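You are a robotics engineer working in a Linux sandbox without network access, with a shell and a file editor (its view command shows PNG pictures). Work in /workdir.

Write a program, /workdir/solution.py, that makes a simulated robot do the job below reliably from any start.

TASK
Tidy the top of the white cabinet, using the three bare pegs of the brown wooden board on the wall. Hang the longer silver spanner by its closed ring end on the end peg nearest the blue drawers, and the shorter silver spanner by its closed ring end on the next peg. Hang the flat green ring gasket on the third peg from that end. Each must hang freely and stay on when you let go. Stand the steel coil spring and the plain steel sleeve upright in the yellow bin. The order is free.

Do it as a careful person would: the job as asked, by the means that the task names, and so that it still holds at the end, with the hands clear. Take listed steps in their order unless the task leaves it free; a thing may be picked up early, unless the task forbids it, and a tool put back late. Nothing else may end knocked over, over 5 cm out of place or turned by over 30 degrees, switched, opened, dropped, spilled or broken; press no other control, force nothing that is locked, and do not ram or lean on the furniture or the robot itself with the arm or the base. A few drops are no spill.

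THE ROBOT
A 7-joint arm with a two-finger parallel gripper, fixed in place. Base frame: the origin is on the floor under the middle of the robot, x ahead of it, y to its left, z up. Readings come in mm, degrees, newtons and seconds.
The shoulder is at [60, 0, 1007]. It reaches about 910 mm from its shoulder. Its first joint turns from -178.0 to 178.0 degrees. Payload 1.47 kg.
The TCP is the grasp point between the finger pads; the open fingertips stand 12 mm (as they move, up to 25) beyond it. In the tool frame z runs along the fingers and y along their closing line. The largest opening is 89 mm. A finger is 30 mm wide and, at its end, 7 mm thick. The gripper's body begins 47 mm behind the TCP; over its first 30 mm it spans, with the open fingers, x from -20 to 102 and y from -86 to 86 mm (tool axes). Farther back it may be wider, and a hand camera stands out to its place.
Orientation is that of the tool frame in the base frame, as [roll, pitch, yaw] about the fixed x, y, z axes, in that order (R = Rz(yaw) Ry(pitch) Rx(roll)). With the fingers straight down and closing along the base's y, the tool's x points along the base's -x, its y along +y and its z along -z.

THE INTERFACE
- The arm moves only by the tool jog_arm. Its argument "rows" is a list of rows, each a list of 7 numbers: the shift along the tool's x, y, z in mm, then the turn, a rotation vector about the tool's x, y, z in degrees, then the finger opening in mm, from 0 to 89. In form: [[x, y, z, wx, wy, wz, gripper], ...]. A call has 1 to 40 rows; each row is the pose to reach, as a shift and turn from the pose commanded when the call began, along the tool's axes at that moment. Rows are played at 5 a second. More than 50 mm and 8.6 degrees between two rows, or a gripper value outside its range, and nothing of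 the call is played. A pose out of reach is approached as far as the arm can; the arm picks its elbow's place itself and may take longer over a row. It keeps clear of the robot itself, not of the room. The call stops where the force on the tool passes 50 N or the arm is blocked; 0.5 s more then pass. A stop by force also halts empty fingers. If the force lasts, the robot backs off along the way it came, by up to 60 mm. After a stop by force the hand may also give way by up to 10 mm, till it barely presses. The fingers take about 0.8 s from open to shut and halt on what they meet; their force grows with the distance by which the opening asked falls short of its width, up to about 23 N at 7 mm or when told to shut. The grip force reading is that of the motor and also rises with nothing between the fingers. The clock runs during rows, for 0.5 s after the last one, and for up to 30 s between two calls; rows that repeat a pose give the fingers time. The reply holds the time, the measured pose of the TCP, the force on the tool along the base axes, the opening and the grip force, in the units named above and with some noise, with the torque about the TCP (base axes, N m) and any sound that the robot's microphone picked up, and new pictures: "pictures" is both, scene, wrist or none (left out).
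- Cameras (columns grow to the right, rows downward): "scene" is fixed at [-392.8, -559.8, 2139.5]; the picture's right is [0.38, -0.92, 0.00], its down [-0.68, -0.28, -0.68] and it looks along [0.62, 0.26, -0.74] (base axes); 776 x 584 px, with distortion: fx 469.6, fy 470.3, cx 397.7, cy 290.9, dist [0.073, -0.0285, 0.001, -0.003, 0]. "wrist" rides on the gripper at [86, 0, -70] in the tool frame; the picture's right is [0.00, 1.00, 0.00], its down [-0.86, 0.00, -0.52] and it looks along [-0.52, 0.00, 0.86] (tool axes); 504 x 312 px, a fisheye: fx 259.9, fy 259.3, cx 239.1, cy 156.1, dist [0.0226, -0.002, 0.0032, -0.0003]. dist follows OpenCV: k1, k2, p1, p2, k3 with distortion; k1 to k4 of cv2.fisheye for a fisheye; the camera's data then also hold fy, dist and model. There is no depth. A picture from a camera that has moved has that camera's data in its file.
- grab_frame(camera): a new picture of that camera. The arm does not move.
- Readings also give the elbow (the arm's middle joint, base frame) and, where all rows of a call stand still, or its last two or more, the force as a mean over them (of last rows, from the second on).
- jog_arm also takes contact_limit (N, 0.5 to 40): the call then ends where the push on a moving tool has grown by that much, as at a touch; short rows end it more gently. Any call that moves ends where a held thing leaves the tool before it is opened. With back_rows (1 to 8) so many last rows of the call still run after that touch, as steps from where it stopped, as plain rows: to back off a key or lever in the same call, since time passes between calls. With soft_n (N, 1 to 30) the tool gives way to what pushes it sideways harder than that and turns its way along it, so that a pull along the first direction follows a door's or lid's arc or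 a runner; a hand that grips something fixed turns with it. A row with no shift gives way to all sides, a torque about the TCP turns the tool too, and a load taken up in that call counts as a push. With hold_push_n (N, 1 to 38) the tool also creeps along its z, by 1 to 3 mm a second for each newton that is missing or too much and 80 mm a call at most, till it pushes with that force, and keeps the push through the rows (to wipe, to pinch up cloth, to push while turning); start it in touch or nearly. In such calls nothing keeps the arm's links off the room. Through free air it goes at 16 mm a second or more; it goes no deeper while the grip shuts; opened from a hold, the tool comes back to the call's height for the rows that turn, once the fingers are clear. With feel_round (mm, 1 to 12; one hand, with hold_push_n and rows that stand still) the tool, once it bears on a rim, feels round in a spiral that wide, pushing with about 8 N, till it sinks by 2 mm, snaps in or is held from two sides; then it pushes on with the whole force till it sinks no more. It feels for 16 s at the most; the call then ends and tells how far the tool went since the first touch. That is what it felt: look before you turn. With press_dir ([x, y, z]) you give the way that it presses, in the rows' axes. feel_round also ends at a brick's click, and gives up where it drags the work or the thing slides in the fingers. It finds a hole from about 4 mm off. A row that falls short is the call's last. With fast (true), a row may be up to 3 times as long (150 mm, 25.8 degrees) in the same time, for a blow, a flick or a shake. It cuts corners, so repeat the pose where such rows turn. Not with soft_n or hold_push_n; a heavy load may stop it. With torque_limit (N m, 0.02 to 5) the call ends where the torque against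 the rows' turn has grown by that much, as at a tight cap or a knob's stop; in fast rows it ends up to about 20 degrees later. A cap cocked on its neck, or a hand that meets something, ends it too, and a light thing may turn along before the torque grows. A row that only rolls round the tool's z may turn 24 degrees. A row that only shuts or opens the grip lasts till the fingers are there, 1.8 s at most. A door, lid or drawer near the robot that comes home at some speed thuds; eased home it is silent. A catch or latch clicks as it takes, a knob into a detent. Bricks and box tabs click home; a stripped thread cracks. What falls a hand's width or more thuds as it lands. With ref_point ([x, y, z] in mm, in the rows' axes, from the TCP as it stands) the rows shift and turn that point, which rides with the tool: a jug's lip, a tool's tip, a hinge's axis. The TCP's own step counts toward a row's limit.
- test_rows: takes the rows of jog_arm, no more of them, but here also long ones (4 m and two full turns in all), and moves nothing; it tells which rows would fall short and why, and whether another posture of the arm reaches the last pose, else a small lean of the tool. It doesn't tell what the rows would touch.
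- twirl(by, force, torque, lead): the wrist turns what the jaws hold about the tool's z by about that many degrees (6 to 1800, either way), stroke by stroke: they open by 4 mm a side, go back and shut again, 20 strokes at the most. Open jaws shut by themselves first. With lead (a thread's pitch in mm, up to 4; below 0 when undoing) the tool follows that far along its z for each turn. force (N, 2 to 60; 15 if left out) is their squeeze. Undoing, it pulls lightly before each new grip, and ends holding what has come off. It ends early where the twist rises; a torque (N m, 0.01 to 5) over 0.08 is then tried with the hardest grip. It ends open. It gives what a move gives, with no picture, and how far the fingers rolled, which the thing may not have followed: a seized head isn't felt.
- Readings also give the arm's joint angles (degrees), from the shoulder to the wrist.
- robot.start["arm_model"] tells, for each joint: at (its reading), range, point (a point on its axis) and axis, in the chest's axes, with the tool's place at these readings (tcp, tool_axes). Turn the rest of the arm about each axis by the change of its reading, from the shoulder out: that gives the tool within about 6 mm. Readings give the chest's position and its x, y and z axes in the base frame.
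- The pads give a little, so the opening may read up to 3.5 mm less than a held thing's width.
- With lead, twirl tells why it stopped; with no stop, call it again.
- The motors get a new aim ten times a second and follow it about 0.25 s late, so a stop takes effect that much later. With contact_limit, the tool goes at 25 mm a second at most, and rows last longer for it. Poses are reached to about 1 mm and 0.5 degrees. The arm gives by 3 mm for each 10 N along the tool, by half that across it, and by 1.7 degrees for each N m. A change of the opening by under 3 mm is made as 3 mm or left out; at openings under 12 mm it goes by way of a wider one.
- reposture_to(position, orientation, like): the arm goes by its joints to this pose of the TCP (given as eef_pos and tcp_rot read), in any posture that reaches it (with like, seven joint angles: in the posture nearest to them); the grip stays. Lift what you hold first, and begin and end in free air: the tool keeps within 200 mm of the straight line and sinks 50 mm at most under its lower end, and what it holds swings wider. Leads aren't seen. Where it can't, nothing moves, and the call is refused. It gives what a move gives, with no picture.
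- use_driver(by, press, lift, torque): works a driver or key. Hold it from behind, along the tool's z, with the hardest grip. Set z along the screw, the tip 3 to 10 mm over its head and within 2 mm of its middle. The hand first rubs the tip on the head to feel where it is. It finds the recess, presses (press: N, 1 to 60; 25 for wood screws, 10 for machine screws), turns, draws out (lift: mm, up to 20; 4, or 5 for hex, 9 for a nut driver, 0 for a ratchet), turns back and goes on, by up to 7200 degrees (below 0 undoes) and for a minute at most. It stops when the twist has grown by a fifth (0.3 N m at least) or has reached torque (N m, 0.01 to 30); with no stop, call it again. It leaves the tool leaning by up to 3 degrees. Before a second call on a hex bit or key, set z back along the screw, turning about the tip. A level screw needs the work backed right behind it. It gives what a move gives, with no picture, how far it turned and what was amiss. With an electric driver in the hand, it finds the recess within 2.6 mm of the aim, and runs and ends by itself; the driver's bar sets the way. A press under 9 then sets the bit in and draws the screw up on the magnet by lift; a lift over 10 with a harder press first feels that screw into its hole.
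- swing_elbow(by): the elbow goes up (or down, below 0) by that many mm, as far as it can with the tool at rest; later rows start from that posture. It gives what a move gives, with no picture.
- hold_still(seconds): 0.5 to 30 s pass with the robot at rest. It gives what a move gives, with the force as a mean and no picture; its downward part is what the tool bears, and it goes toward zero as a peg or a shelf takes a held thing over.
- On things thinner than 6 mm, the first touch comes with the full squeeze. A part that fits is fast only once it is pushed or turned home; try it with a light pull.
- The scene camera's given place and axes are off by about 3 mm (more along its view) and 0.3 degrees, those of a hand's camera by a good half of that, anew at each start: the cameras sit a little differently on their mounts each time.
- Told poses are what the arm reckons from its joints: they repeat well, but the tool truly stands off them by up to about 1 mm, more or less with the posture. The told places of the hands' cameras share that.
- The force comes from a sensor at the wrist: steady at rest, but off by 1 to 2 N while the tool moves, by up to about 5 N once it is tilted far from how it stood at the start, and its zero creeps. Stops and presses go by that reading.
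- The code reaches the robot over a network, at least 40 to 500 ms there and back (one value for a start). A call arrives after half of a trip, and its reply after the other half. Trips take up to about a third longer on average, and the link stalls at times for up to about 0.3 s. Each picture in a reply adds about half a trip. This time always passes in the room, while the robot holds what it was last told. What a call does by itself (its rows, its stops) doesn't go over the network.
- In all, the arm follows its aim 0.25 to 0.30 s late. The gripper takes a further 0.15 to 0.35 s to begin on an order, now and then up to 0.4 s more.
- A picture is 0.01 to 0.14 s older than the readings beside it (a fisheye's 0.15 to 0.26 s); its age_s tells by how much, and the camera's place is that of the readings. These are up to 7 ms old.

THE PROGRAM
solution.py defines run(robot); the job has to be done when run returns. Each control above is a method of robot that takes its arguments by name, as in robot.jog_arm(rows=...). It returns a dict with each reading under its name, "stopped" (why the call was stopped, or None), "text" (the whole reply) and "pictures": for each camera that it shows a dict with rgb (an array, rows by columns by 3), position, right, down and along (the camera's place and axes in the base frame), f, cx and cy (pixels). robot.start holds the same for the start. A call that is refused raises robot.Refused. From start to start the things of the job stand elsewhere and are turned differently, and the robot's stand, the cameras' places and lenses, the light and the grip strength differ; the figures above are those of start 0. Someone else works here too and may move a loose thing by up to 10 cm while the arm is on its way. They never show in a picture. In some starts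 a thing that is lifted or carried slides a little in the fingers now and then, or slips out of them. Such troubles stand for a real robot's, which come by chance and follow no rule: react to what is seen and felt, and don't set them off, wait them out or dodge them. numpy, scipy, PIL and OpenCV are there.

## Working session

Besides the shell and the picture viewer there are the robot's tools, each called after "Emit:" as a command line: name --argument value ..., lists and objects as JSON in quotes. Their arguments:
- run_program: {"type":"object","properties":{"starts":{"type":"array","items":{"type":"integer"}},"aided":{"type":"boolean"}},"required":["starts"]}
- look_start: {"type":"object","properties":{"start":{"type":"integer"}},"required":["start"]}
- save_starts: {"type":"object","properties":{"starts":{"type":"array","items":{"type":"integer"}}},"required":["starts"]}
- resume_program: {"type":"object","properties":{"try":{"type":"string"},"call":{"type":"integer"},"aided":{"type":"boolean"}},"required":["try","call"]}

Start 0 reads:
time: 0.0
eef_pos: [326.9, 8.3, 1229.5]
tcp_rot: [180.0, 0.0, -180.0]
force: [0.0, 0.0, 0.0]
wrist_torque: [0.0, 0.0, 0.0]
gripper_width: 88.8
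finger_force: 0.0
joint angles: [77.6, -46.1, -31.9, 98.0, -26.3, 120.5, -139.8]
elbow: [47.9, -182.0, 1241.9]
chest position: [-0.0, -0.0, 1006.9]
chest axes: [[1.0, 0.0, 0.0], [0.0, 1.0, 0.0], [0.0, 0.0, 1.0]]
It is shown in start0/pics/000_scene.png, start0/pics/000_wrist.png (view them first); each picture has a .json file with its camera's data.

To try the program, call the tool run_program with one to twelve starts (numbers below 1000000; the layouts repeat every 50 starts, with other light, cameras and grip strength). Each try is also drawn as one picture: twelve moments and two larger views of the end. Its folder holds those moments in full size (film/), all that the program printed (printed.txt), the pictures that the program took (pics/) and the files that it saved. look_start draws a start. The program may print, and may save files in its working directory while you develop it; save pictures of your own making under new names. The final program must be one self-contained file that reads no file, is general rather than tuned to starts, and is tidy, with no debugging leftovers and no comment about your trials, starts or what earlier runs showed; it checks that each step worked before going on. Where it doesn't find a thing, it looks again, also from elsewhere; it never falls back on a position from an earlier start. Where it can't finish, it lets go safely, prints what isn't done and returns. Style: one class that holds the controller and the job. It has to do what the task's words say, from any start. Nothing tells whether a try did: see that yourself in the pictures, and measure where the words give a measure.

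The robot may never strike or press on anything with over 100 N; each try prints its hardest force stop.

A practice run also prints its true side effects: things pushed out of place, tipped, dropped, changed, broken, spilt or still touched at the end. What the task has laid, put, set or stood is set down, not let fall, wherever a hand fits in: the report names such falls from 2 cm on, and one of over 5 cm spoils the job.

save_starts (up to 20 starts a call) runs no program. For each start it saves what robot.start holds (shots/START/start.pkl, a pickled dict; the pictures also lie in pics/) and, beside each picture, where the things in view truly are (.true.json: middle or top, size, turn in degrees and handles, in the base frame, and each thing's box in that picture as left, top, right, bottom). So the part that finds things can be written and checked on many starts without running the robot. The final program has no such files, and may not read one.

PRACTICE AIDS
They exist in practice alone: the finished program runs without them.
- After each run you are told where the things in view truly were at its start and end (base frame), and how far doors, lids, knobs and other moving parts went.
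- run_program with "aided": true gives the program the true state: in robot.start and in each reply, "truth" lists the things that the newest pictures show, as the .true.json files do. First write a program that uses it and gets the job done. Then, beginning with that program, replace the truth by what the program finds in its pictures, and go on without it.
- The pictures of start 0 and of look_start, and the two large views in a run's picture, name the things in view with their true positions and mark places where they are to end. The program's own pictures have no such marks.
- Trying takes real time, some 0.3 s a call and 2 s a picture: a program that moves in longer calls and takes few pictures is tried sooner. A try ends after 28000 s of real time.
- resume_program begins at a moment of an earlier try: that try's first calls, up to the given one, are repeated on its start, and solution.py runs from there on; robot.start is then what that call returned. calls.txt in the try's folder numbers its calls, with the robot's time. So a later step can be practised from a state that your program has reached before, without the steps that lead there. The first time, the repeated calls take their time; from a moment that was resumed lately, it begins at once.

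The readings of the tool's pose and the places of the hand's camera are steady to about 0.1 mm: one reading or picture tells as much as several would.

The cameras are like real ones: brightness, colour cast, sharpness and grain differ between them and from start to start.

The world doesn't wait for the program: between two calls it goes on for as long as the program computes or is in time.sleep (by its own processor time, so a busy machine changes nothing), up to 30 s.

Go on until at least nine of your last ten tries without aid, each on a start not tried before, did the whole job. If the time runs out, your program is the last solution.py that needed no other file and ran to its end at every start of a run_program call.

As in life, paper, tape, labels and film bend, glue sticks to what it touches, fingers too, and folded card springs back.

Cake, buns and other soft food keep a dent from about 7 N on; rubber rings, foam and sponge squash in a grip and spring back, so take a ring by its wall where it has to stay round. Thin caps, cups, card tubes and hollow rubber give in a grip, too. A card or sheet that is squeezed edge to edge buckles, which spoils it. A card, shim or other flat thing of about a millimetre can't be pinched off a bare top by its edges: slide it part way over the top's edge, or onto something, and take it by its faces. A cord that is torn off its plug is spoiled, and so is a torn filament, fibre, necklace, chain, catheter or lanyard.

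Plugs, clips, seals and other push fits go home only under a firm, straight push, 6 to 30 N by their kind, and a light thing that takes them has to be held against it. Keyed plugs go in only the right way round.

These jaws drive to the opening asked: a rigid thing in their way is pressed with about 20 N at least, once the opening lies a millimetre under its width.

```bash
cd /workdir; ls -laR . | head -50; cat start0/pics/*.json; nproc; free -g; python3 -c "import cv2, scipy, numpy, sys; print(cv2.__version__, scipy.__version__, numpy.__version__, sys.version)"; pip list 2>/dev/null
```

```text
.:
total 16
drwxr-xr-x  4 agent agent 4096 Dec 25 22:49 .
drwxr-xr-x 22 root  root  4096 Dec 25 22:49 ..
drwxr-xr-x  2 agent agent 4096 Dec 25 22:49 pics
drwxr-xr-x  3 agent agent 4096 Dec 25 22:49 start0

./pics:
total 8
drwxr-xr-x 2 agent agent 4096 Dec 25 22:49 .
drwxr-xr-x 4 agent agent 4096 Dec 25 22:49 ..

./start0:
total 12
drwxr-xr-x 3 agent agent 4096 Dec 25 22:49 .
drwxr-xr-x 4 agent agent 4096 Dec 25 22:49 ..
drwxr-xr-x 2 agent agent 4096 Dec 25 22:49 pics

./start0/pics:
total 864
drwxr-xr-x 2 agent agent   4096 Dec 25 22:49 .
drwxr-xr-x 3 agent agent   4096 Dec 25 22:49 ..
-rw-r--r-- 1 agent agent    273 Jan  1  1970 000_scene.json
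-rw-r--r-- 1 agent agent 686250 Jan  1  1970 000_scene.png
-rw-r--r-- 1 agent agent    269 Jan  1  1970 000_wrist.json
-rw-r--r-- 1 agent agent 178176 Jan  1  1970 000_wrist.png
{"position": [-392.8, -559.8, 2139.5], "right": [0.3842, -0.9232, 0.0], "down": [-0.6803, -0.2831, -0.676], "along": [0.6241, 0.2597, -0.7369], "f": 469.6, "cx": 397.7, "cy": 290.9, "fy": 470.3, "dist": [0.073, -0.0285, 0.001, -0.003, 0], "model": "radial", "age_s": 0.109}{"position": [241.3, 8.1, 1300.0], "right": [0.0015, 1.0, -0.0013], "down": [0.8563, -0.0006, 0.5164], "along": [0.5164, -0.0019, -0.8563], "f": 259.9, "cx": 239.1, "cy": 156.1, "fy": 259.3, "dist": [0.0226, -0.002, 0.0032, -0.0003], "model": "fisheye", "age_s": 0.178}2
               total        used        free      shared  buff/cache   available
Mem:               3           0           3           0           0           3
Swap:              0           0           0
4.12.0 1.16.1 2.3.5 3.13.15 (main, Aug  5 2026, 12:25:43) [GCC 15.3.0]
```

View /workdir/start0/pics/000_scene.png

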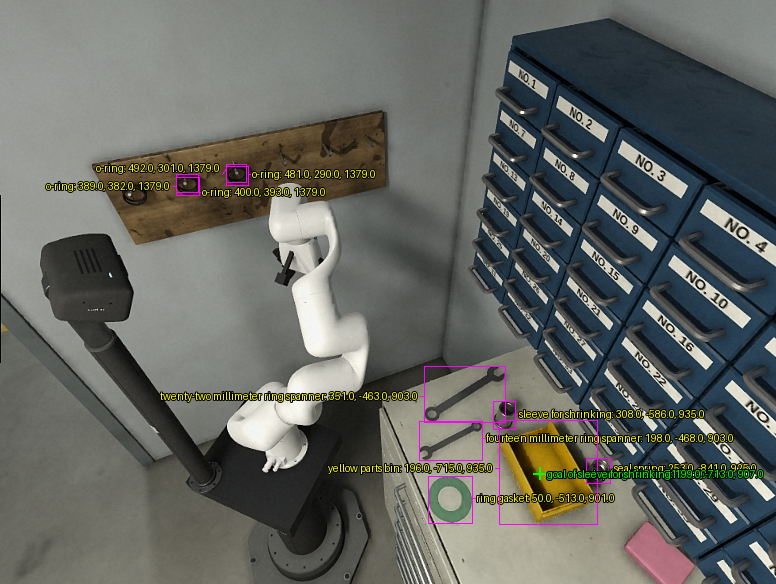

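View /workdir/start0/pics/000_wrist.png

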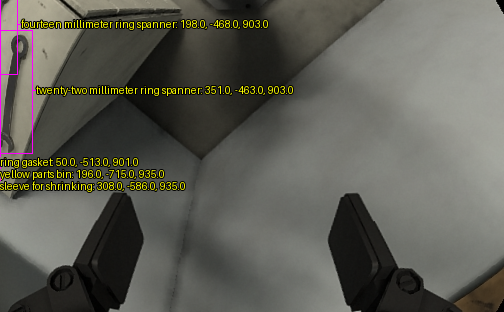

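Emit:
save_starts --starts '[0,1,2,3,4,5,6,7,8,9,10,11,12,13,14,15,16,17,18,19]'

```text
shots/0: start.pkl, pics/000_scene.true.json, pics/000_wrist.true.json
shots/1: start.pkl, pics/000_scene.true.json, pics/000_wrist.true.json
shots/2: start.pkl, pics/000_scene.true.json, pics/000_wrist.true.json
shots/3: start.pkl, pics/000_scene.true.json, pics/000_wrist.true.json
shots/4: start.pkl, pics/000_scene.true.json, pics/000_wrist.true.json
shots/5: start.pkl, pics/000_scene.true.json, pics/000_wrist.true.json
shots/6: start.pkl, pics/000_scene.true.json, pics/000_wrist.true.json
shots/7: start.pkl, pics/000_scene.true.json, pics/000_wrist.true.json
shots/8: start.pkl, pics/000_scene.true.json, pics/000_wrist.true.json
shots/9: start.pkl, pics/000_scene.true.json, pics/000_wrist.true.json
shots/10: start.pkl, pics/000_scene.true.json, pics/000_wrist.true.json
shots/11: start.pkl, pics/000_scene.true.json, pics/000_wrist.true.json
shots/12: start.pkl, pics/000_scene.true.json, pics/000_wrist.true.json
shots/13: start.pkl, pics/000_scene.true.json, pics/000_wrist.true.json
shots/14: start.pkl, pics/000_scene.true.json, pics/000_wrist.true.json
shots/15: start.pkl, pics/000_scene.true.json, pics/000_wrist.true.json
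shots/16: start.pkl, pics/000_scene.true.json, pics/000_wrist.true.json
shots/17: start.pkl, pics/000_scene.true.json, pics/000_wrist.true.json
shots/18: start.pkl, pics/000_scene.true.json, pics/000_wrist.true.json
shots/19: start.pkl, pics/000_scene.true.json, pics/000_wrist.true.json
```

```bash
cd /workdir; ls -la shots/0 shots/0/pics; cat shots/0/pics/000_scene.true.json; echo; cat shots/0/pics/000_wrist.true.json; python3 -c "
import pickle
s=pickle.load(open('shots/0/start.pkl','rb'))
for k,v in s.items():
    if k=='pictures':
        for c,p in v.items():
            print(c,{a:(b if a!='rgb' else b.shape) for a,b in p.items()})
    else: print(k,v)
"
```

```text
shots/0:
total 1804
drwxr-xr-x  3 agent agent    4096 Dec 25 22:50 .
drwxr-xr-x 22 agent agent    4096 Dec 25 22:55 ..
drwxr-xr-x  2 agent agent    4096 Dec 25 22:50 pics
-rw-r--r--  1 agent agent 1834186 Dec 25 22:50 start.pkl

shots/0/pics:
total 876
drwxr-xr-x 2 agent agent   4096 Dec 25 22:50 .
drwxr-xr-x 3 agent agent   4096 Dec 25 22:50 ..
-rw-r--r-- 1 agent agent    273 Jan  1  1970 000_scene.json
-rw-r--r-- 1 agent agent 695255 Jan  1  1970 000_scene.png
-rw-r--r-- 1 agent agent   2103 Jan  1  1970 000_scene.true.json
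-rw-r--r-- 1 agent agent    269 Jan  1  1970 000_wrist.json
-rw-r--r-- 1 agent agent 174147 Jan  1  1970 000_wrist.png
-rw-r--r-- 1 agent agent   1948 Jan  1  1970 000_wrist.true.json
{"time_s": 0.0, "things": [{"name": "twenty-two millimeter ring spanner", "centre": [351.0, -463.0, 903.0], "size": [289.0, 51.0, 7.0], "yaw": -34.0, "tilt": 0, "foot_top_z": [900.0, 907.0], "box": [424, 366, 505, 422]}, {"name": "seal ring board sixth peg", "top": [756.0, 13.0, 1404.0], "size": [56.0, 8.0], "yaw": -135.0}, {"name": "fourteen millimeter ring spanner", "centre": [198.0, -468.0, 903.0], "size": [196.0, 35.0, 6.0], "yaw": 140.0, "tilt": 0, "foot_top_z": [900.0, 906.0], "box": [419, 421, 482, 460]}, {"name": "seal ring board fifth peg", "top": [664.0, 105.0, 1404.0], "size": [56.0, 8.0], "yaw": -135.0}, {"name": "ring gasket", "centre": [50.0, -513.0, 901.0], "size": [110.0, 110.0, 3.0], "yaw": -41.0, "tilt": 0, "foot_top_z": [900.0, 903.0], "box": [428, 476, 472, 523]}, {"name": "seal ring board fourth peg", "top": [572.0, 197.0, 1404.0], "size": [56.0, 8.0], "yaw": -135.0}, {"name": "seal spring", "centre": [253.0, -841.0, 925.0], "size": [44.0, 44.0, 50.0], "yaw": 80.0, "tilt": 0, "foot_top_z": [900.0, 950.0], "box": [586, 458, 610, 483]}, {"name": "yellow parts bin", "centre": [196.0, -715.0, 935.0], "size": [140.0, 208.0, 70.0], "yaw": 130.0, "tilt": 0, "foot_top_z": [900.0, 970.0], "box": [499, 420, 597, 524]}, {"name": "sleeve for shrinking", "centre": [308.0, -586.0, 935.0], "size": [52.0, 52.0, 70.0], "yaw": -101.0, "tilt": 0, "foot_top_z": [900.0, 970.0], "box": [493, 401, 515, 429]}, {"name": "o-ring", "centre": [481.0, 290.0, 1379.0], "size": [55.0, 55.0, 5.0], "yaw": 135.0, "tilt": 90, "foot_top_z": [1351.0, 1407.0], "box": [226, 166, 248, 185]}, {"name": "o-ring",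 "centre": [492.0, 301.0, 1379.0], "size": [55.0, 55.0, 5.0], "yaw": 135.0, "tilt": 90, "foot_top_z": [1351.0, 1407.0], "box": [226, 164, 246, 182]}, {"name": "o-ring", "centre": [389.0, 382.0, 1379.0], "size": [55.0, 55.0, 5.0], "yaw": 135.0, "tilt": 90, "foot_top_z": [1351.0, 1407.0], "box": [176, 177, 199, 195]}, {"name": "o-ring", "centre": [400.0, 393.0, 1379.0], "size": [55.0, 55.0, 5.0], "yaw": 135.0, "tilt": 90, "foot_top_z": [1351.0, 1407.0], "box": [176, 174, 198, 192]}]}
{"time_s": 0.0, "things": [{"name": "twenty-two millimeter ring spanner", "centre": [351.0, -463.0, 903.0], "size": [289.0, 51.0, 7.0], "yaw": -34.0, "tilt": 0, "foot_top_z": [900.0, 907.0], "box": [-3, 30, 32, 153]}, {"name": "seal ring board sixth peg", "top": [756.0, 13.0, 1404.0], "size": [56.0, 8.0], "yaw": -135.0}, {"name": "fourteen millimeter ring spanner", "centre": [198.0, -468.0, 903.0], "size": [196.0, 35.0, 6.0], "yaw": 140.0, "tilt": 0, "foot_top_z": [900.0, 906.0], "box": [-25, -25, 17, 74]}, {"name": "seal ring board fifth peg", "top": [664.0, 105.0, 1404.0], "size": [56.0, 8.0], "yaw": -135.0}, {"name": "ring gasket", "centre": [50.0, -513.0, 901.0], "size": [110.0, 110.0, 3.0], "yaw": -41.0, "tilt": 0, "foot_top_z": [900.0, 903.0], "box": [-38, -68, 6, -2]}, {"name": "seal ring board fourth peg", "top": [572.0, 197.0, 1404.0], "size": [56.0, 8.0], "yaw": -135.0}, {"name": "seal spring", "centre": [253.0, -841.0, 925.0], "size": [44.0, 44.0, 50.0], "yaw": 80.0, "tilt": 0, "foot_top_z": [900.0, 950.0]}, {"name": "yellow parts bin", "centre": [196.0, -715.0, 935.0], "size": [140.0, 208.0, 70.0], "yaw": 130.0, "tilt": 0, "foot_top_z": [900.0, 970.0], "box": [-63, 28, -29, 107]}, {"name": "sleeve for shrinking", "centre": [308.0, -586.0, 935.0], "size": [52.0, 52.0, 70.0], "yaw":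 -101.0, "tilt": 0, "foot_top_z": [900.0, 970.0], "box": [-56, 73, -17, 111]}, {"name": "o-ring", "centre": [481.0, 290.0, 1379.0], "size": [55.0, 55.0, 5.0], "yaw": 135.0, "tilt": 90, "foot_top_z": [1351.0, 1407.0]}, {"name": "o-ring", "centre": [492.0, 301.0, 1379.0], "size": [55.0, 55.0, 5.0], "yaw": 135.0, "tilt": 90, "foot_top_z": [1351.0, 1407.0]}, {"name": "o-ring", "centre": [389.0, 382.0, 1379.0], "size": [55.0, 55.0, 5.0], "yaw": 135.0, "tilt": 90, "foot_top_z": [1351.0, 1407.0]}, {"name": "o-ring", "centre": [400.0, 393.0, 1379.0], "size": [55.0, 55.0, 5.0], "yaw": 135.0, "tilt": 90, "foot_top_z": [1351.0, 1407.0]}]}stopped None
text time: 0.0
eef_pos: [326.9, 8.3, 1229.5]
tcp_rot: [180.0, 0.0, -180.0]
force: [0.0, 0.0, 0.0]
wrist_torque: [0.0, 0.0, 0.0]
gripper_width: 88.8
finger_force: 0.0
joint angles: [77.6, -46.1, -31.9, 98.0, -26.3, 120.5, -139.8]
elbow: [47.9, -182.0, 1241.9]
chest position: [-0.0, -0.0, 1006.9]
chest axes: [[1.0, 0.0, 0.0], [0.0, 1.0, 0.0], [0.0, 0.0, 1.0]]
time 0.0
eef_pos [326.9, 8.3, 1229.5]
tcp_rot [180.0, 0.0, -180.0]
force [0.0, 0.0, 0.0]
wrist_torque [0.0, 0.0, 0.0]
gripper_width 88.8
finger_force 0.0
joint angles [77.6, -46.1, -31.9, 98.0, -26.3, 120.5, -139.8]
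elbow [47.9, -182.0, 1241.9]
chest position [-0.0, -0.0, 1006.9]
chest axes [[1.0, 0.0, 0.0], [0.0, 1.0, 0.0], [0.0, 0.0, 1.0]]
scene {'position': array([-392.8, -559.8, 2139.5]), 'right': array([ 0.3842, -0.9232,  0.    ]), 'down': array([-0.6803, -0.2831, -0.676 ]), 'along': array([ 0.6241,  0.2597, -0.7369]), 'f': 469.6, 'cx': 397.7, 'cy': 290.9, 'fy': 470.3, 'dist': array([ 0.073 , -0.0285,  0.001 , -0.003 ,  0.    ]), 'model': 'radial', 'age_s': 0.109, 'rgb': (584, 776, 3)}
wrist {'position': array([ 241.3,    8.1, 1300. ]), 'right': array([ 0.0015,  1.    , -0.0013]), 'down': array([ 8.563e-01, -6.000e-04,  5.164e-01]), 'along': array([ 0.5164, -0.0019, -0.8563]), 'f': 259.9, 'cx': 239.1, 'cy': 156.1, 'fy': 259.3, 'dist': array([ 0.0226, -0.002 ,  0.0032, -0.0003]), 'model': 'fisheye', 'age_s': 0.178, 'rgb': (312, 504, 3)}
arm_model {'at': [77.6, -46.11, -31.9, 98.03, -26.25, 120.54, -139.83], 'range': [[-175.0, 175.0], [-116.0, 118.0], [-175.0, 175.0], [-3.0, 181.0], [-175.0, 175.0], [-95.0, 178.0], [-175.0, 175.0]], 'point': [[60.0, 0.0, 0.0], [60.0, 0.0, 0.0], [14.6, -206.2, 203.1], [48.4, -182.0, 235.2], [268.8, -40.9, 469.4], [268.8, -40.9, 469.4], [326.9, 8.2, 372.5]], 'axis': [[0.0, 0.0, 1.0], [-0.9767, 0.2148, 0.0], [-0.1548, -0.7039, 0.6933], [-0.7505, 0.5402, 0.3808], [0.6578, 0.5552, 0.509], [-0.645, 0.7642, 0.0001], [0.0007, 0.0008, -1.0]], 'slides': [False, False, False, False, False, False, False], 'tcp': [327.0, 8.3, 222.7], 'tool_axes': [[-1.0, 0.0001, -0.0007], [0.0001, 1.0, 0.0008], [0.0007, 0.0008, -1.0]]}
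```

```bash
cd /workdir; python3 -c "
import pickle, cv2, numpy as np
for g in range(5):
    ims=[]
    for i in range(g*4,g*4+4):
        s=pickle.load(open(f'shots/{i}/start.pkl','rb'))
        im=s['pictures']['scene']['rgb'][:,:,::-1].copy()
        im=cv2.resize(im,(776,584))
        cv2.putText(im,str(i),(10,30),0,1,(0,255,255),2)
        ims.append(im)
    cv2.imwrite(f'/tmp/m{g}.png',np.vstack([np.hstack(ims[:2]),np.hstack(ims[2:])]))
import json
for i in range(20):
    s=pickle.load(open(f'shots/{i}/start.pkl','rb'))
    t=json.load(open(f'shots/{i}/pics/000_scene.true.json'))
    print(i,s['eef_pos'],s['tcp_rot'],s['chest position'],s['joint angles'],s['pictures']['scene']['position'],s['pictures']['scene']['rgb'].shape,s['pictures']['scene']['f'],s['pictures']['wrist']['rgb'].shape,s['pictures']['wrist']['f'])
    for th in t['things']:
        if th['name']!='o-ring': print('    ',th['name'],th.get('centre',th.get('top')),th['size'],th['yaw'],th.get('tilt'))
" > /tmp/o.txt; head -100 /tmp/o.txt
```

```text
0 [326.9, 8.3, 1229.5] [180.0, 0.0, -180.0] [-0.0, -0.0, 1006.9] [77.6, -46.1, -31.9, 98.0, -26.3, 120.5, -139.8] [-392.8 -559.8 2139.5] (584, 776, 3) 469.6 (312, 504, 3) 259.9
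     twenty-two millimeter ring spanner [351.0, -463.0, 903.0] [289.0, 51.0, 7.0] -34.0 0
     seal ring board sixth peg [756.0, 13.0, 1404.0] [56.0, 8.0] -135.0 None
     fourteen millimeter ring spanner [198.0, -468.0, 903.0] [196.0, 35.0, 6.0] 140.0 0
     seal ring board fifth peg [664.0, 105.0, 1404.0] [56.0, 8.0] -135.0 None
     ring gasket [50.0, -513.0, 901.0] [110.0, 110.0, 3.0] -41.0 0
     seal ring board fourth peg [572.0, 197.0, 1404.0] [56.0, 8.0] -135.0 None
     seal spring [253.0, -841.0, 925.0] [44.0, 44.0, 50.0] 80.0 0
     yellow parts bin [196.0, -715.0, 935.0] [140.0, 208.0, 70.0] 130.0 0
     sleeve for shrinking [308.0, -586.0, 935.0] [52.0, 52.0, 70.0] -101.0 0
1 [325.3, -28.7, 1229.6] [-180.0, 0.0, -180.0] [0.0, 0.0, 1007.0] [-34.7, -32.6, 15.3, 100.2, 8.7, 111.2, 161.4] [-681.2 -603.6 2264.7] (584, 776, 3) 637.9 (312, 504, 3) 259.9
     twenty-two millimeter ring spanner [519.0, -498.0, 903.0] [289.0, 51.0, 7.0] 126.0 0
     seal ring board sixth peg [827.0, 13.0, 1404.0] [56.0, 8.0] -135.0 None
     fourteen millimeter ring spanner [296.0, -485.0, 903.0] [196.0, 35.0, 6.0] -36.0 0
     seal ring board fifth peg [735.0, 105.0, 1404.0] [56.0, 8.0] -135.0 None
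     ring gasket [135.0, -487.0, 901.0] [110.0, 110.0, 3.0] 42.0 0
     seal ring board fourth peg [643.0, 197.0, 1404.0] [56.0, 8.0] -135.0 None
     seal spring [68.0, -566.0, 925.0] [44.0, 44.0, 50.0] 88.0 0
     yellow parts bin [21.0, -812.0, 935.0] [140.0, 208.0, 70.0] 109.0 0
     sleeve for shrinking [556.0, -679.0, 935.0] [52.0, 52.0, 70.0] -157.0 0
2 [428.6, 62.6, 1229.2] [-179.9, -0.1, -180.0] [0.2, 0.1, 1007.0] [103.9, -36.6, -53.0, 82.7, -32.4, 117.3, -139.1] [-456.5 -615.6 2189.7] (584, 776, 3) 637.0 (312, 504, 3) 259.9
     twenty-two millimeter ring spanner [424.0, -299.0, 903.0] [289.0, 51.0, 7.0] -56.0 0
     seal ring board sixth peg [827.0, 155.0, 1404.0] [56.0, 8.0] -135.0 None
     fourteen millimeter ring spanner [322.0, -350.0, 903.0] [196.0, 35.0, 6.0] -45.0 0
     seal ring board fifth peg [735.0, 247.0, 1404.0] [56.0, 8.0] -135.0 None
     ring gasket [151.0, -361.0, 901.0] [110.0, 110.0, 3.0] 6.0 0
     seal ring board fourth peg [643.0, 339.0, 1404.0] [56.0, 8.0] -135.0 None
     seal spring [465.0, -619.0, 925.0] [44.0, 44.0, 50.0] 63.0 0
     yellow parts bin [236.0, -594.0, 935.0] [140.0, 208.0, 70.0] 48.0 0
     sleeve for shrinking [332.0, -506.0, 935.0] [52.0, 52.0, 70.0] 96.0 0
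3 [326.0, 22.7, 1229.4] [180.0, 0.0, -180.0] [-0.0, -0.0, 1007.0] [78.1, -45.0, -31.6, 98.2, -25.1, 119.7, -138.4] [  -4.1 -508.6 2009. ] (584, 776, 3) 543.4 (312, 504, 3) 259.9
     twenty-two millimeter ring spanner [543.0, -49.0, 903.0] [289.0, 51.0, 7.0] 0.0 0
     seal ring board sixth peg [525.0, 544.0, 1404.0] [56.0, 8.0] -90.0 None
     fourteen millimeter ring spanner [465.0, -184.0, 903.0] [196.0, 35.0, 6.0] -174.0 0
     seal ring board fifth peg [395.0, 544.0, 1404.0] [56.0, 8.0] -90.0 None
     ring gasket [504.0, -297.0, 901.0] [110.0, 110.0, 3.0] 141.0 0
     seal ring board fourth peg [265.0, 544.0, 1404.0] [56.0, 8.0] -90.0 None
     seal spring [748.0, -441.0, 925.0] [44.0, 44.0, 50.0] 8.0 0
     yellow parts bin [600.0, -486.0, 935.0] [140.0, 208.0, 70.0] -96.0 0
     sleeve for shrinking [765.0, -331.0, 935.0] [52.0, 52.0, 70.0] -68.0 0Traceback (most recent call last):
  File "<string>", line 18, in <module>
    if th['name']!='o-ring': print('    ',th['name'],th.get('centre',th.get('top')),th['size'],th['yaw'],th.get('tilt'))
                                                                                    ~~^^^^^^^^
KeyError: 'size'
```

View /tmp/m0.png

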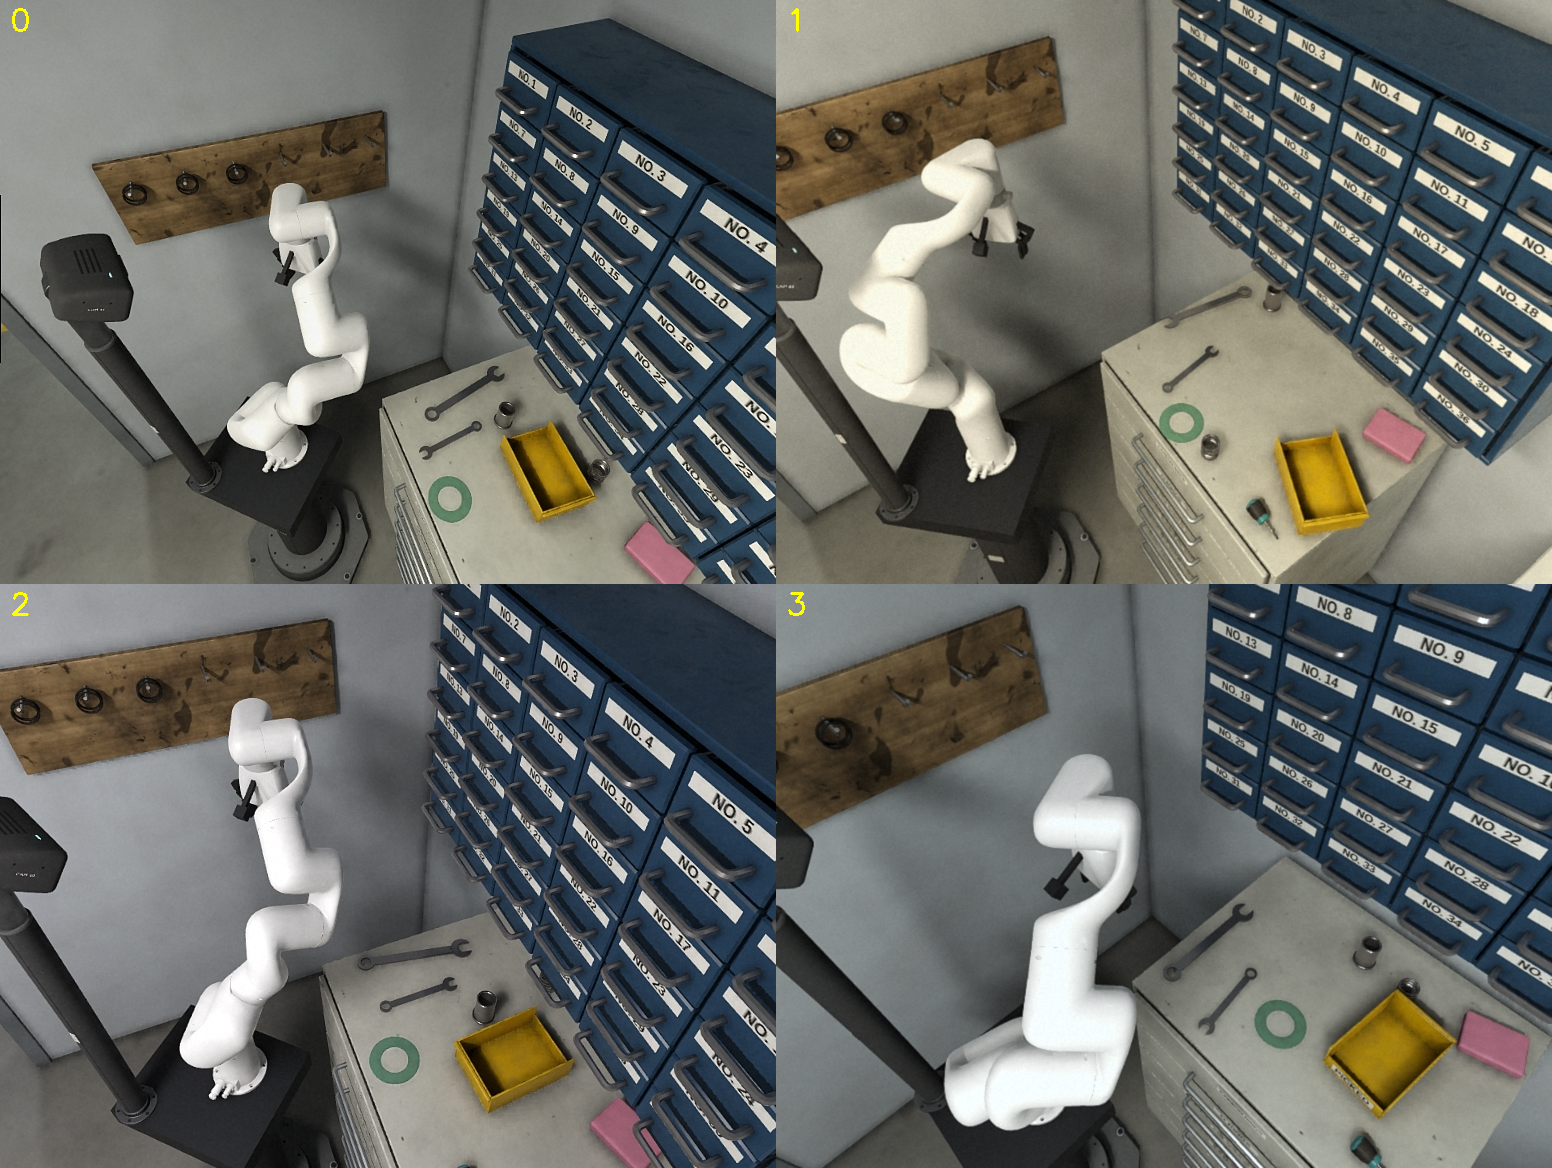

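View /tmp/m1.png

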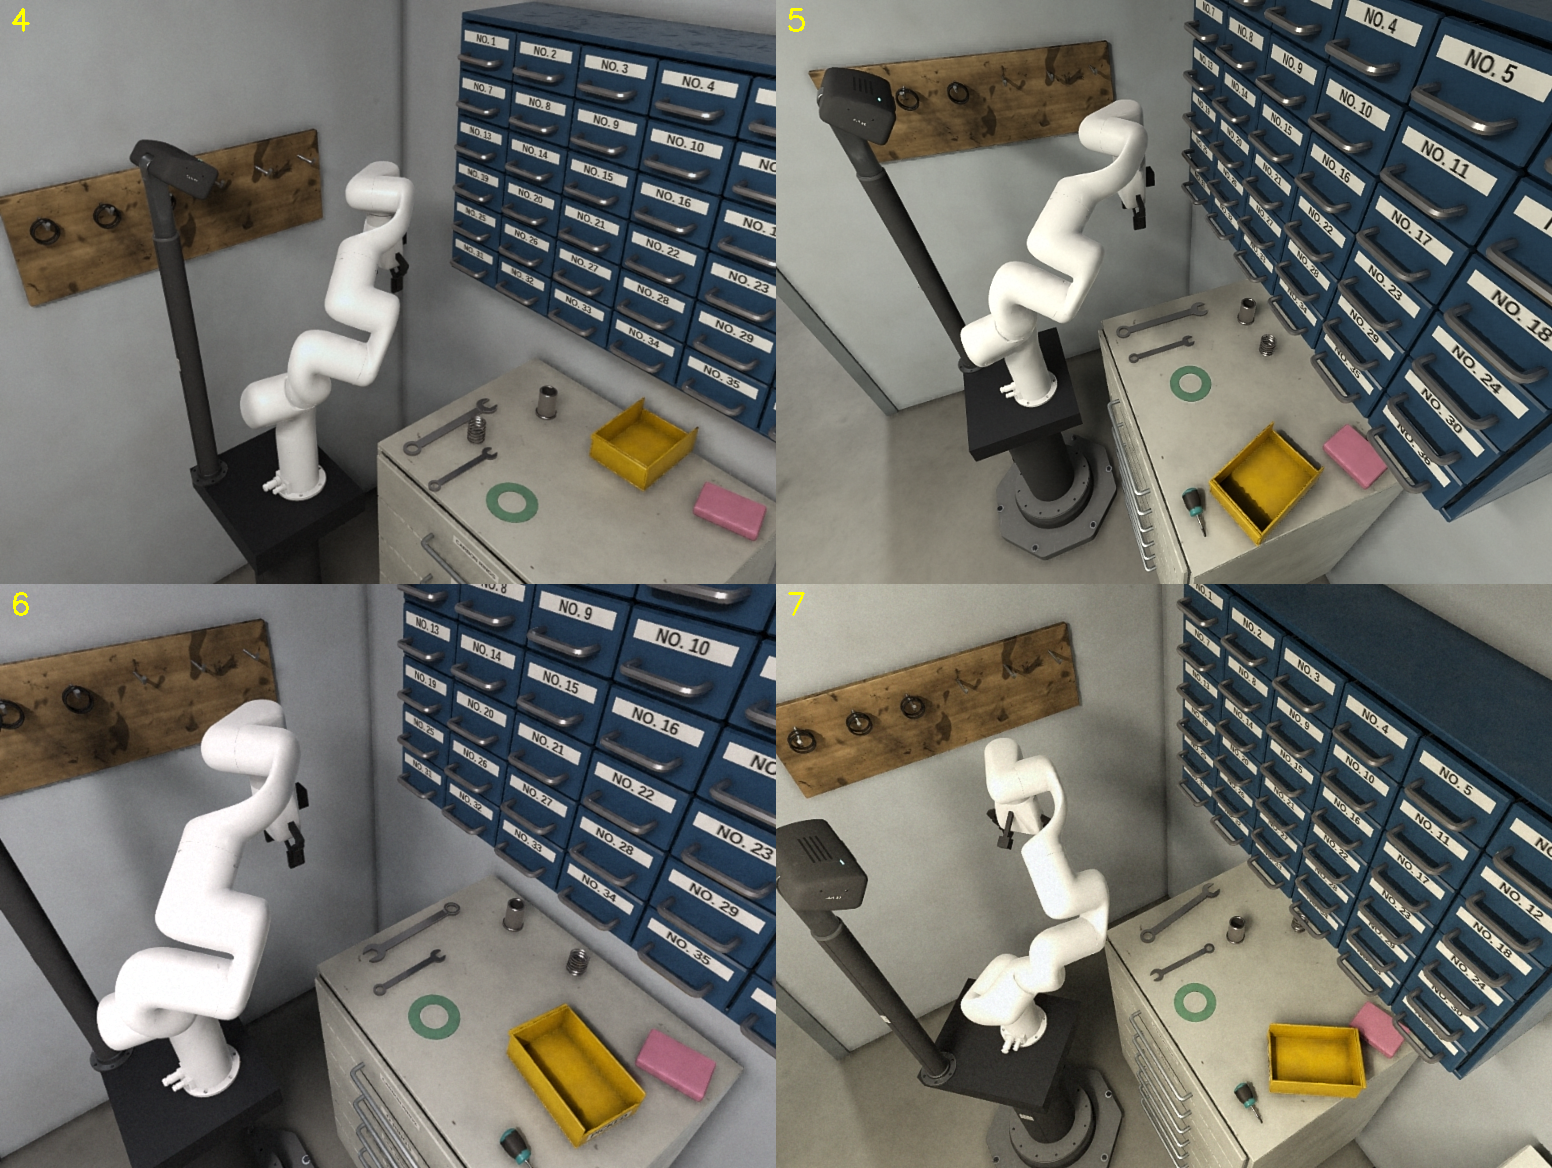

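View /tmp/m2.png

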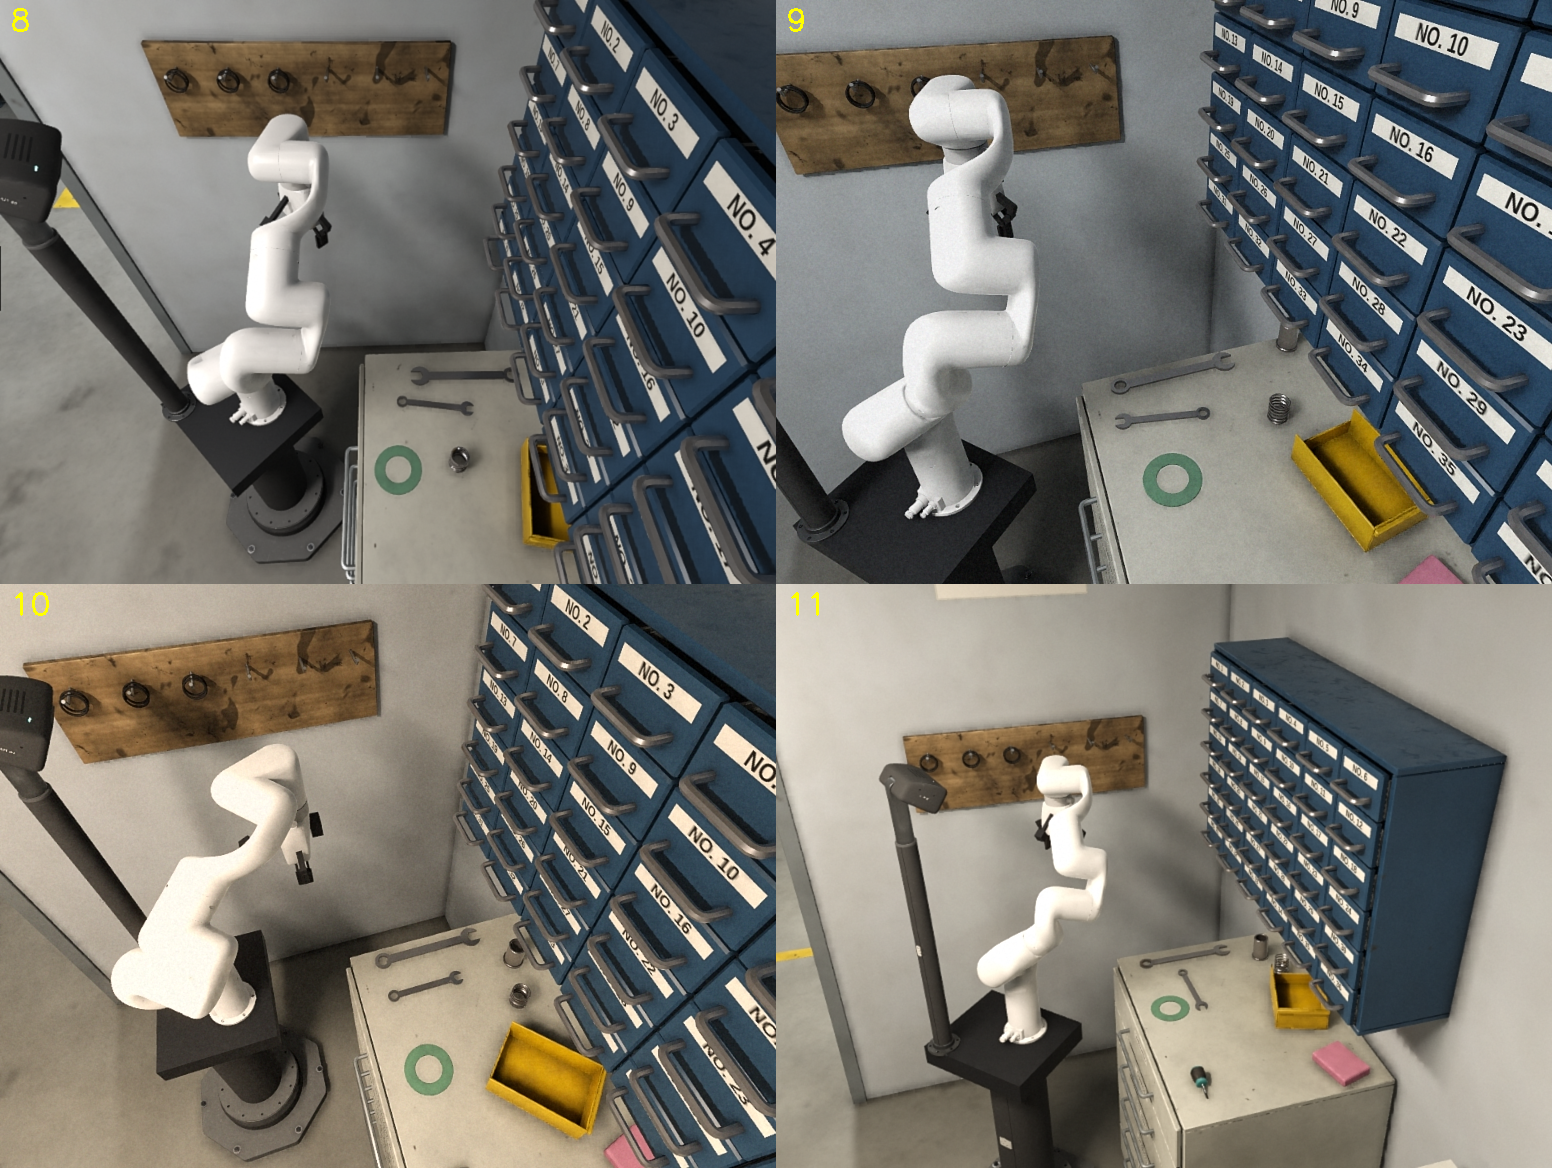

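Emit:
save_starts --starts '[20,21,22,23,24,25,26,27,28,29]'

```text
shots/20: start.pkl, pics/000_scene.true.json, pics/000_wrist.true.json
shots/21: start.pkl, pics/000_scene.true.json, pics/000_wrist.true.json
shots/22: start.pkl, pics/000_scene.true.json, pics/000_wrist.true.json
shots/23: start.pkl, pics/000_scene.true.json, pics/000_wrist.true.json
shots/24: start.pkl, pics/000_scene.true.json, pics/000_wrist.true.json
shots/25: start.pkl, pics/000_scene.true.json, pics/000_wrist.true.json
shots/26: start.pkl, pics/000_scene.true.json, pics/000_wrist.true.json
shots/27: start.pkl, pics/000_scene.true.json, pics/000_wrist.true.json
shots/28: start.pkl, pics/000_scene.true.json, pics/000_wrist.true.json
shots/29: start.pkl, pics/000_scene.true.json, pics/000_wrist.true.json
```

```bash
cd /workdir; cat shots/3/pics/000_scene.true.json | python3 -m json.tool | grep -v '^ *[-0-9]' | tr -d ' \n' | head -c 1500; echo; cat > /tmp/dump.py <<'E'
import pickle, json, numpy as np, os
names=set()
for i in range(50):
    if not os.path.exists(f'shots/{i}'): continue
    s=pickle.load(open(f'shots/{i}/start.pkl','rb'))
    T={}
    for c in ('scene','wrist'):
        t=json.load(open(f'shots/{i}/pics/000_{c}.true.json'))
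        for th in t['things']:
            T[th['name']]=th; names.add(th['name'])
    p=T.get('seal ring board sixth peg')
    if p is None: print(i,'nopeg', list(T)); continue
    a=np.radians(p['yaw']); n=np.array([np.cos(a),np.sin(a)]); # out from board
    u=np.array([-n[1],n[0]]) # toward the drawers
    o=np.array(p['top'][:2])
    f=lambda q:np.round([(np.array(q[:2])-o)@u,-(np.array(q[:2])-o)@n]).astype(int).tolist()
    line=f"{i:2d} yaw{p['yaw']:5.0f} z{p['top'][2]:.0f} sh{f([60,0])} cam{f(s['pictures']['scene']['position'])} "
    for k,sh in (('twenty-two millimeter ring spanner','L'),('fourteen millimeter ring spanner','S'),('ring gasket','G'),('seal spring','sp'),('sleeve for shrinking','sl'),('yellow parts bin','B')):
        if k in T:
            th=T[k]; line+=f"{sh}{f(th['centre'])}"+(f"{(th['yaw']-p['yaw']-90+180)%360-180:.0f} " if sh in 'LSB' else ' ')
        else: line+=sh+'? '
    print(line)
print(names)
E
python3 /tmp/dump.py; python3 - <<'E'
import json,glob,collections
d=collections.defaultdict(set)
for f in glob.glob('/workdir/shots/*/pics/*.true.json'):
    for th in json.load(open(f))['things']:
        d[th['name']].add((str(th.get('size')),str(th.get('foot_top_z')),th.get('tilt')))
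        if 'size' not in th: ex=th
for k,v in d.items(): print(k,v)
print(ex)
E
```

```text
{"time_s":0.0,"things":[{"name":"twenty-twomillimeterringspanner","centre":[],"size":[],"yaw":0.0,"tilt":0,"foot_top_z":[],"box":[]},{"name":"sealringboardsixthpeg","top":[],"size":[],"yaw":-90.0},{"name":"fourteenmillimeterringspanner","centre":[],"size":[],"yaw":-174.0,"tilt":0,"foot_top_z":[],"box":[]},{"name":"sealringboardfifthpeg","top":[],"size":[],"yaw":-90.0},{"name":"ringgasket","centre":[],"size":[],"yaw":141.0,"tilt":0,"foot_top_z":[],"box":[]},{"name":"sealringboardfourthpeg","top":[],"size":[],"yaw":-90.0},{"name":"sealspring","centre":[],"size":[],"yaw":8.0,"tilt":0,"foot_top_z":[],"box":[]},{"name":"yellowpartsbin","centre":[],"size":[],"yaw":-96.0,"tilt":0,"foot_top_z":[],"box":[]},{"name":"sleeveforshrinking","centre":[],"size":[],"yaw":-68.0,"tilt":0,"foot_top_z":[],"box":[]},{"name":"o-ringdrawerbanknumberthirty-onedrawer","centre":[],"handles":[[]],"moves":"slides","axis":[],"now":0.0,"shut_open":[],"box":[]},{"name":"o-ringdrawerbanknumbertwenty-fivedrawer","centre":[],"handles":[[]],"moves":"slides","axis":[],"now":0.0,"shut_open":[],"box":[]},{"name":"o-ringdrawerbanknumberthirty-twodrawer","centre":[],"handles":[[]],"moves":"slides","axis":[],"now":0.0,"shut_open":[],"box":[]},{"name":"o-ringdrawerbanknumbertwenty-sixdrawer","centre":[],"handles":[[]],"moves":"slides","axis":[],"now":0.0,"shut_open":[],"box":[]}]}
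 0 yaw -135 z1404 sh[-483, -501] cam[-407, -1217] L[50, -623]11 S[-54, -735]-175 G[-127, -871] sp[248, -960] sl[107, -740] B[119, -911]175 
 1 yaw -135 z1404 sh[-533, -552] cam[-630, -1502] L[144, -579]171 S[-23, -728]9 G[-136, -843] sp[-127, -946] sl[298, -681] B[13, -1153]154 
 2 yaw -135 z1404 sh[-433, -652] cam[-363, -1452] L[36, -606]-11 S[0, -714]0 G[-113, -843] sp[291, -803] sl[117, -817] B[112, -948]93 
 3 yaw  -90 z1404 sh[-465, -544] cam[-529, -1053] L[18, -593]0 S[-60, -728]-174 G[-21, -841] sp[223, -985] sl[240, -875] B[75, -1030]-96 
 4 yaw  -90 z1404 sh[-315, -394] cam[-921, -1548] L[-13, -614]0 S[-88, -735]-1 G[-72, -868] sp[6, -679] sl[204, -722] B[264, -949]92 
 5 yaw  -90 z1404 sh[-415, -594] cam[-311, -1450] L[-12, -614]0 S[-53, -714]0 G[-21, -844] sp[220, -824] sl[222, -698] B[23, -1146]109 
 6 yaw  -90 z1404 sh[-465, -544] cam[-509, -1312] L[61, -592]-179 S[-23, -689]0 G[-51, -811] sp[290, -899] sl[274, -716] B[67, -1065]-9 
 7 yaw -135 z1404 sh[-483, -602] cam[-517, -1460] L[29, -603]9 S[-52, -745]179 G[-89, -861] sp[286, -820] sl[116, -752] B[59, -1146]-125 
 8 yaw -135 z1404 sh[-483, -602] cam[-126, -1215] L[78, -620]179 S[-7, -700]-9 G[-107, -853] sp[33, -846] sl[315, -709] B[235, -931]169 
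 9 yaw -135 z1404 sh[-483, -602] cam[-249, -1394] L[18, -583]0 S[-42, -693]169 G[-66, -832] sp[182, -762] sl[301, -575] B[246, -950]-171 
10 yaw  -90 z1404 sh[-515, -494] cam[-250, -1182] L[18, -582]0 S[-23, -682]0 G[-82, -869] sp[179, -781] sl[217, -676] B[144, -969]-136 
11 yaw -135 z1404 sh[-483, -602] cam[-579, -2475] L[18, -601]0 S[-11, -759]-88 G[-95, -821] sp[274, -749] sl[240, -662] B[250, -916]162 
12 yaw -135 z1404 sh[-533, -552] cam[-436, -1692] L[70, -576]-6 S[-66, -711]-21 G[-47, -868] sp[194, -796] sl[235, -710] B[54, -1083]-10 
13 yaw  -90 z1404 sh[-465, -544] cam[-671, -1332] L[-2, -643]6 S[-41, -720]-4 G[-66, -865] sp[235, -820] sl[216, -584] B[114, -1051]-3 
14 yaw -135 z1404 sh[-433, -451] cam[-386, -1574] L[18, -578]0 S[1, -722]-91 G[-107, -827] sp[225, -996] sl[315, -613] B[259, -774]-97 
15 yaw -135 z1404 sh[-483, -452] cam[39, -1381] L[18, -590]0 S[-8, -738]97 G[-95, -810] sp[95, -771] sl[187, -672] B[49, -1020]112 
16 yaw  -90 z1404 sh[-415, -694] cam[-710, -2676] L[8, -605]11 S[-3, -705]1 G[-31, -808] sp[309, -841] sl[292, -571] B[157, -975]85 
17 yaw -135 z1404 sh[-383, -602] cam[-327, -1360] L[33, -597]171 S[-50, -687]178 G[-97, -844] sp[310, -911] sl[28, -795] B[71, -1129]37 
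18 yaw -135 z1404 sh[-433, -552] cam[-456, -1202] L[-11, -614]0 S[-33, -770]1 G[-130, -858] sp[259, -677] sl[300, -887] B[54, -1126]-74 
19 yaw  -90 z1404 sh[-415, -694] cam[-273, -1371] L[67, -572]-177 S[-41, -689]-33 G[-63, -869] sp[199, -733] sl[338, -791] B[250, -948]-8 
20 yaw  -90 z1404 sh[-465, -544] cam[-316, -1360] L[118, -650]120 S[-104, -700]-13 G[-72, -844] sp[218, -835] sl[312, -670] B[34, -1104]-21 
21 yaw  -90 z1404 sh[-415, -494] cam[-759, -1196] L[-9, -614]0 S[-58, -724]17 G[-92, -844] sp[194, -891] sl[268, -925] B[34, -1115]-128 
22 yaw -135 z1404 sh[-483, -501] cam[-397, -1813] L[18, -590]0 S[-23, -691]0 G[-76, -836] sp[112, -969] sl[201, -921] B[65, -1127]61 
23 yaw -135 z1404 sh[-483, -602] cam[-425, -1634] L[18, -582]0 S[4, -716]-179 G[-107, -828] sp[-23, -948] sl[81, -808] B[215, -956]-84 
24 yaw  -90 z1404 sh[-465, -544] cam[-553, -1290] L[70, -620]-1 S[37, -719]-165 G[-8, -833] sp[-88, -945] sl[146, -806] B[42, -1123]11 
25 yaw -135 z1404 sh[-433, -652] cam[-102, -1518] L[59, -611]2 S[4, -714]0 G[-28, -846] sp[238, -779] sl[321, -706] B[194, -973]-46 
26 yaw -135 z1404 sh[-483, -602] cam[-169, -1527] L[18, -614]0 S[-63, -685]175 G[-11, -822] sp[208, -631] sl[335, -717] B[57, -1008]175 
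27 yaw -135 z1404 sh[-483, -501] cam[-397, -1485] L[18, -588]0 S[-8, -680]5 G[-133, -829] sp[13, -800] sl[129, -836] B[51, -1065]-45 
28 yaw  -90 z1404 sh[-465, -544] cam[-333, -1159] L[60, -577]177 S[-23, -684]0 G[-55, -810] sp[84, -750] sl[302, -654] B[209, -946]147 
29 yaw  -90 z1404 sh[-415, -494] cam[-404, -1247] L[18, -591]0 S[-111, -695]24 G[-110, -850] sp[230, -642] sl[197, -765] B[91, -1125]-18 
{'o-ring drawer bank number twenty-seven drawer', 'seal ring board sixth peg', 'o-ring drawer bank number thirty-two drawer', 'o-ring drawer bank number twenty-six drawer', 'o-ring drawer bank number twenty drawer', 'o-ring drawer bank number twenty-five drawer', 'o-ring drawer bank number thirteen drawer', 'fourteen millimeter ring spanner', 'ring gasket', 'o-ring', 'o-ring drawer bank number nineteen drawer', 'o-ring drawer bank number thirty-three drawer', 'sleeve for shrinking', 'o-ring drawer bank number thirty-one drawer', 'yellow parts bin', 'twenty-two millimeter ring spanner', 'seal ring board fifth peg', 'seal spring', 'seal ring board fourth peg'}
twenty-two millimeter ring spanner {('[289.0, 51.0, 7.0]', '[900.0, 907.0]', 0)}
seal ring board sixth peg {('[56.0, 8.0]', 'None', None)}
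fourteen millimeter ring spanner {('[196.0, 35.0, 6.0]', '[900.0, 906.0]', 0)}
seal ring board fifth peg {('[56.0, 8.0]', 'None', None)}
ring gasket {('[110.0, 110.0, 3.0]', '[900.0, 903.0]', 0)}
seal ring board fourth peg {('[56.0, 8.0]', 'None', None)}
seal spring {('[44.0, 44.0, 50.0]', '[900.0, 950.0]', 0)}
yellow parts bin {('[140.0, 208.0, 70.0]', '[900.0, 970.0]', 0)}
sleeve for shrinking {('[52.0, 52.0, 70.0]', '[900.0, 970.0]', 0)}
o-ring drawer bank number thirty-one drawer {('None', 'None', None)}
o-ring drawer bank number twenty-five drawer {('None', 'None', None)}
o-ring drawer bank number thirty-two drawer {('None', 'None', None)}
o-ring drawer bank number twenty-six drawer {('None', 'None', None)}
o-ring {('[55.0, 55.0, 5.0]', '[1351.0, 1407.0]', 90)}
o-ring drawer bank number nineteen drawer {('None', 'None', None)}
o-ring drawer bank number twenty drawer {('None', 'None', None)}
o-ring drawer bank number thirty-three drawer {('None', 'None', None)}
o-ring drawer bank number thirteen drawer {('None', 'None', None)}
o-ring drawer bank number twenty-seven drawer {('None', 'None', None)}
{'name': 'o-ring drawer bank number thirteen drawer', 'centre': [733.0, 38.0, 1536.0], 'handles': [[631.0, 38.0, 1534.0]], 'moves': 'slides', 'axis': [-1.0, 0.0, 0.0], 'now': 0.0, 'shut_open': [0.0, 158.0], 'box': [452, 59, 520, 151]}
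```

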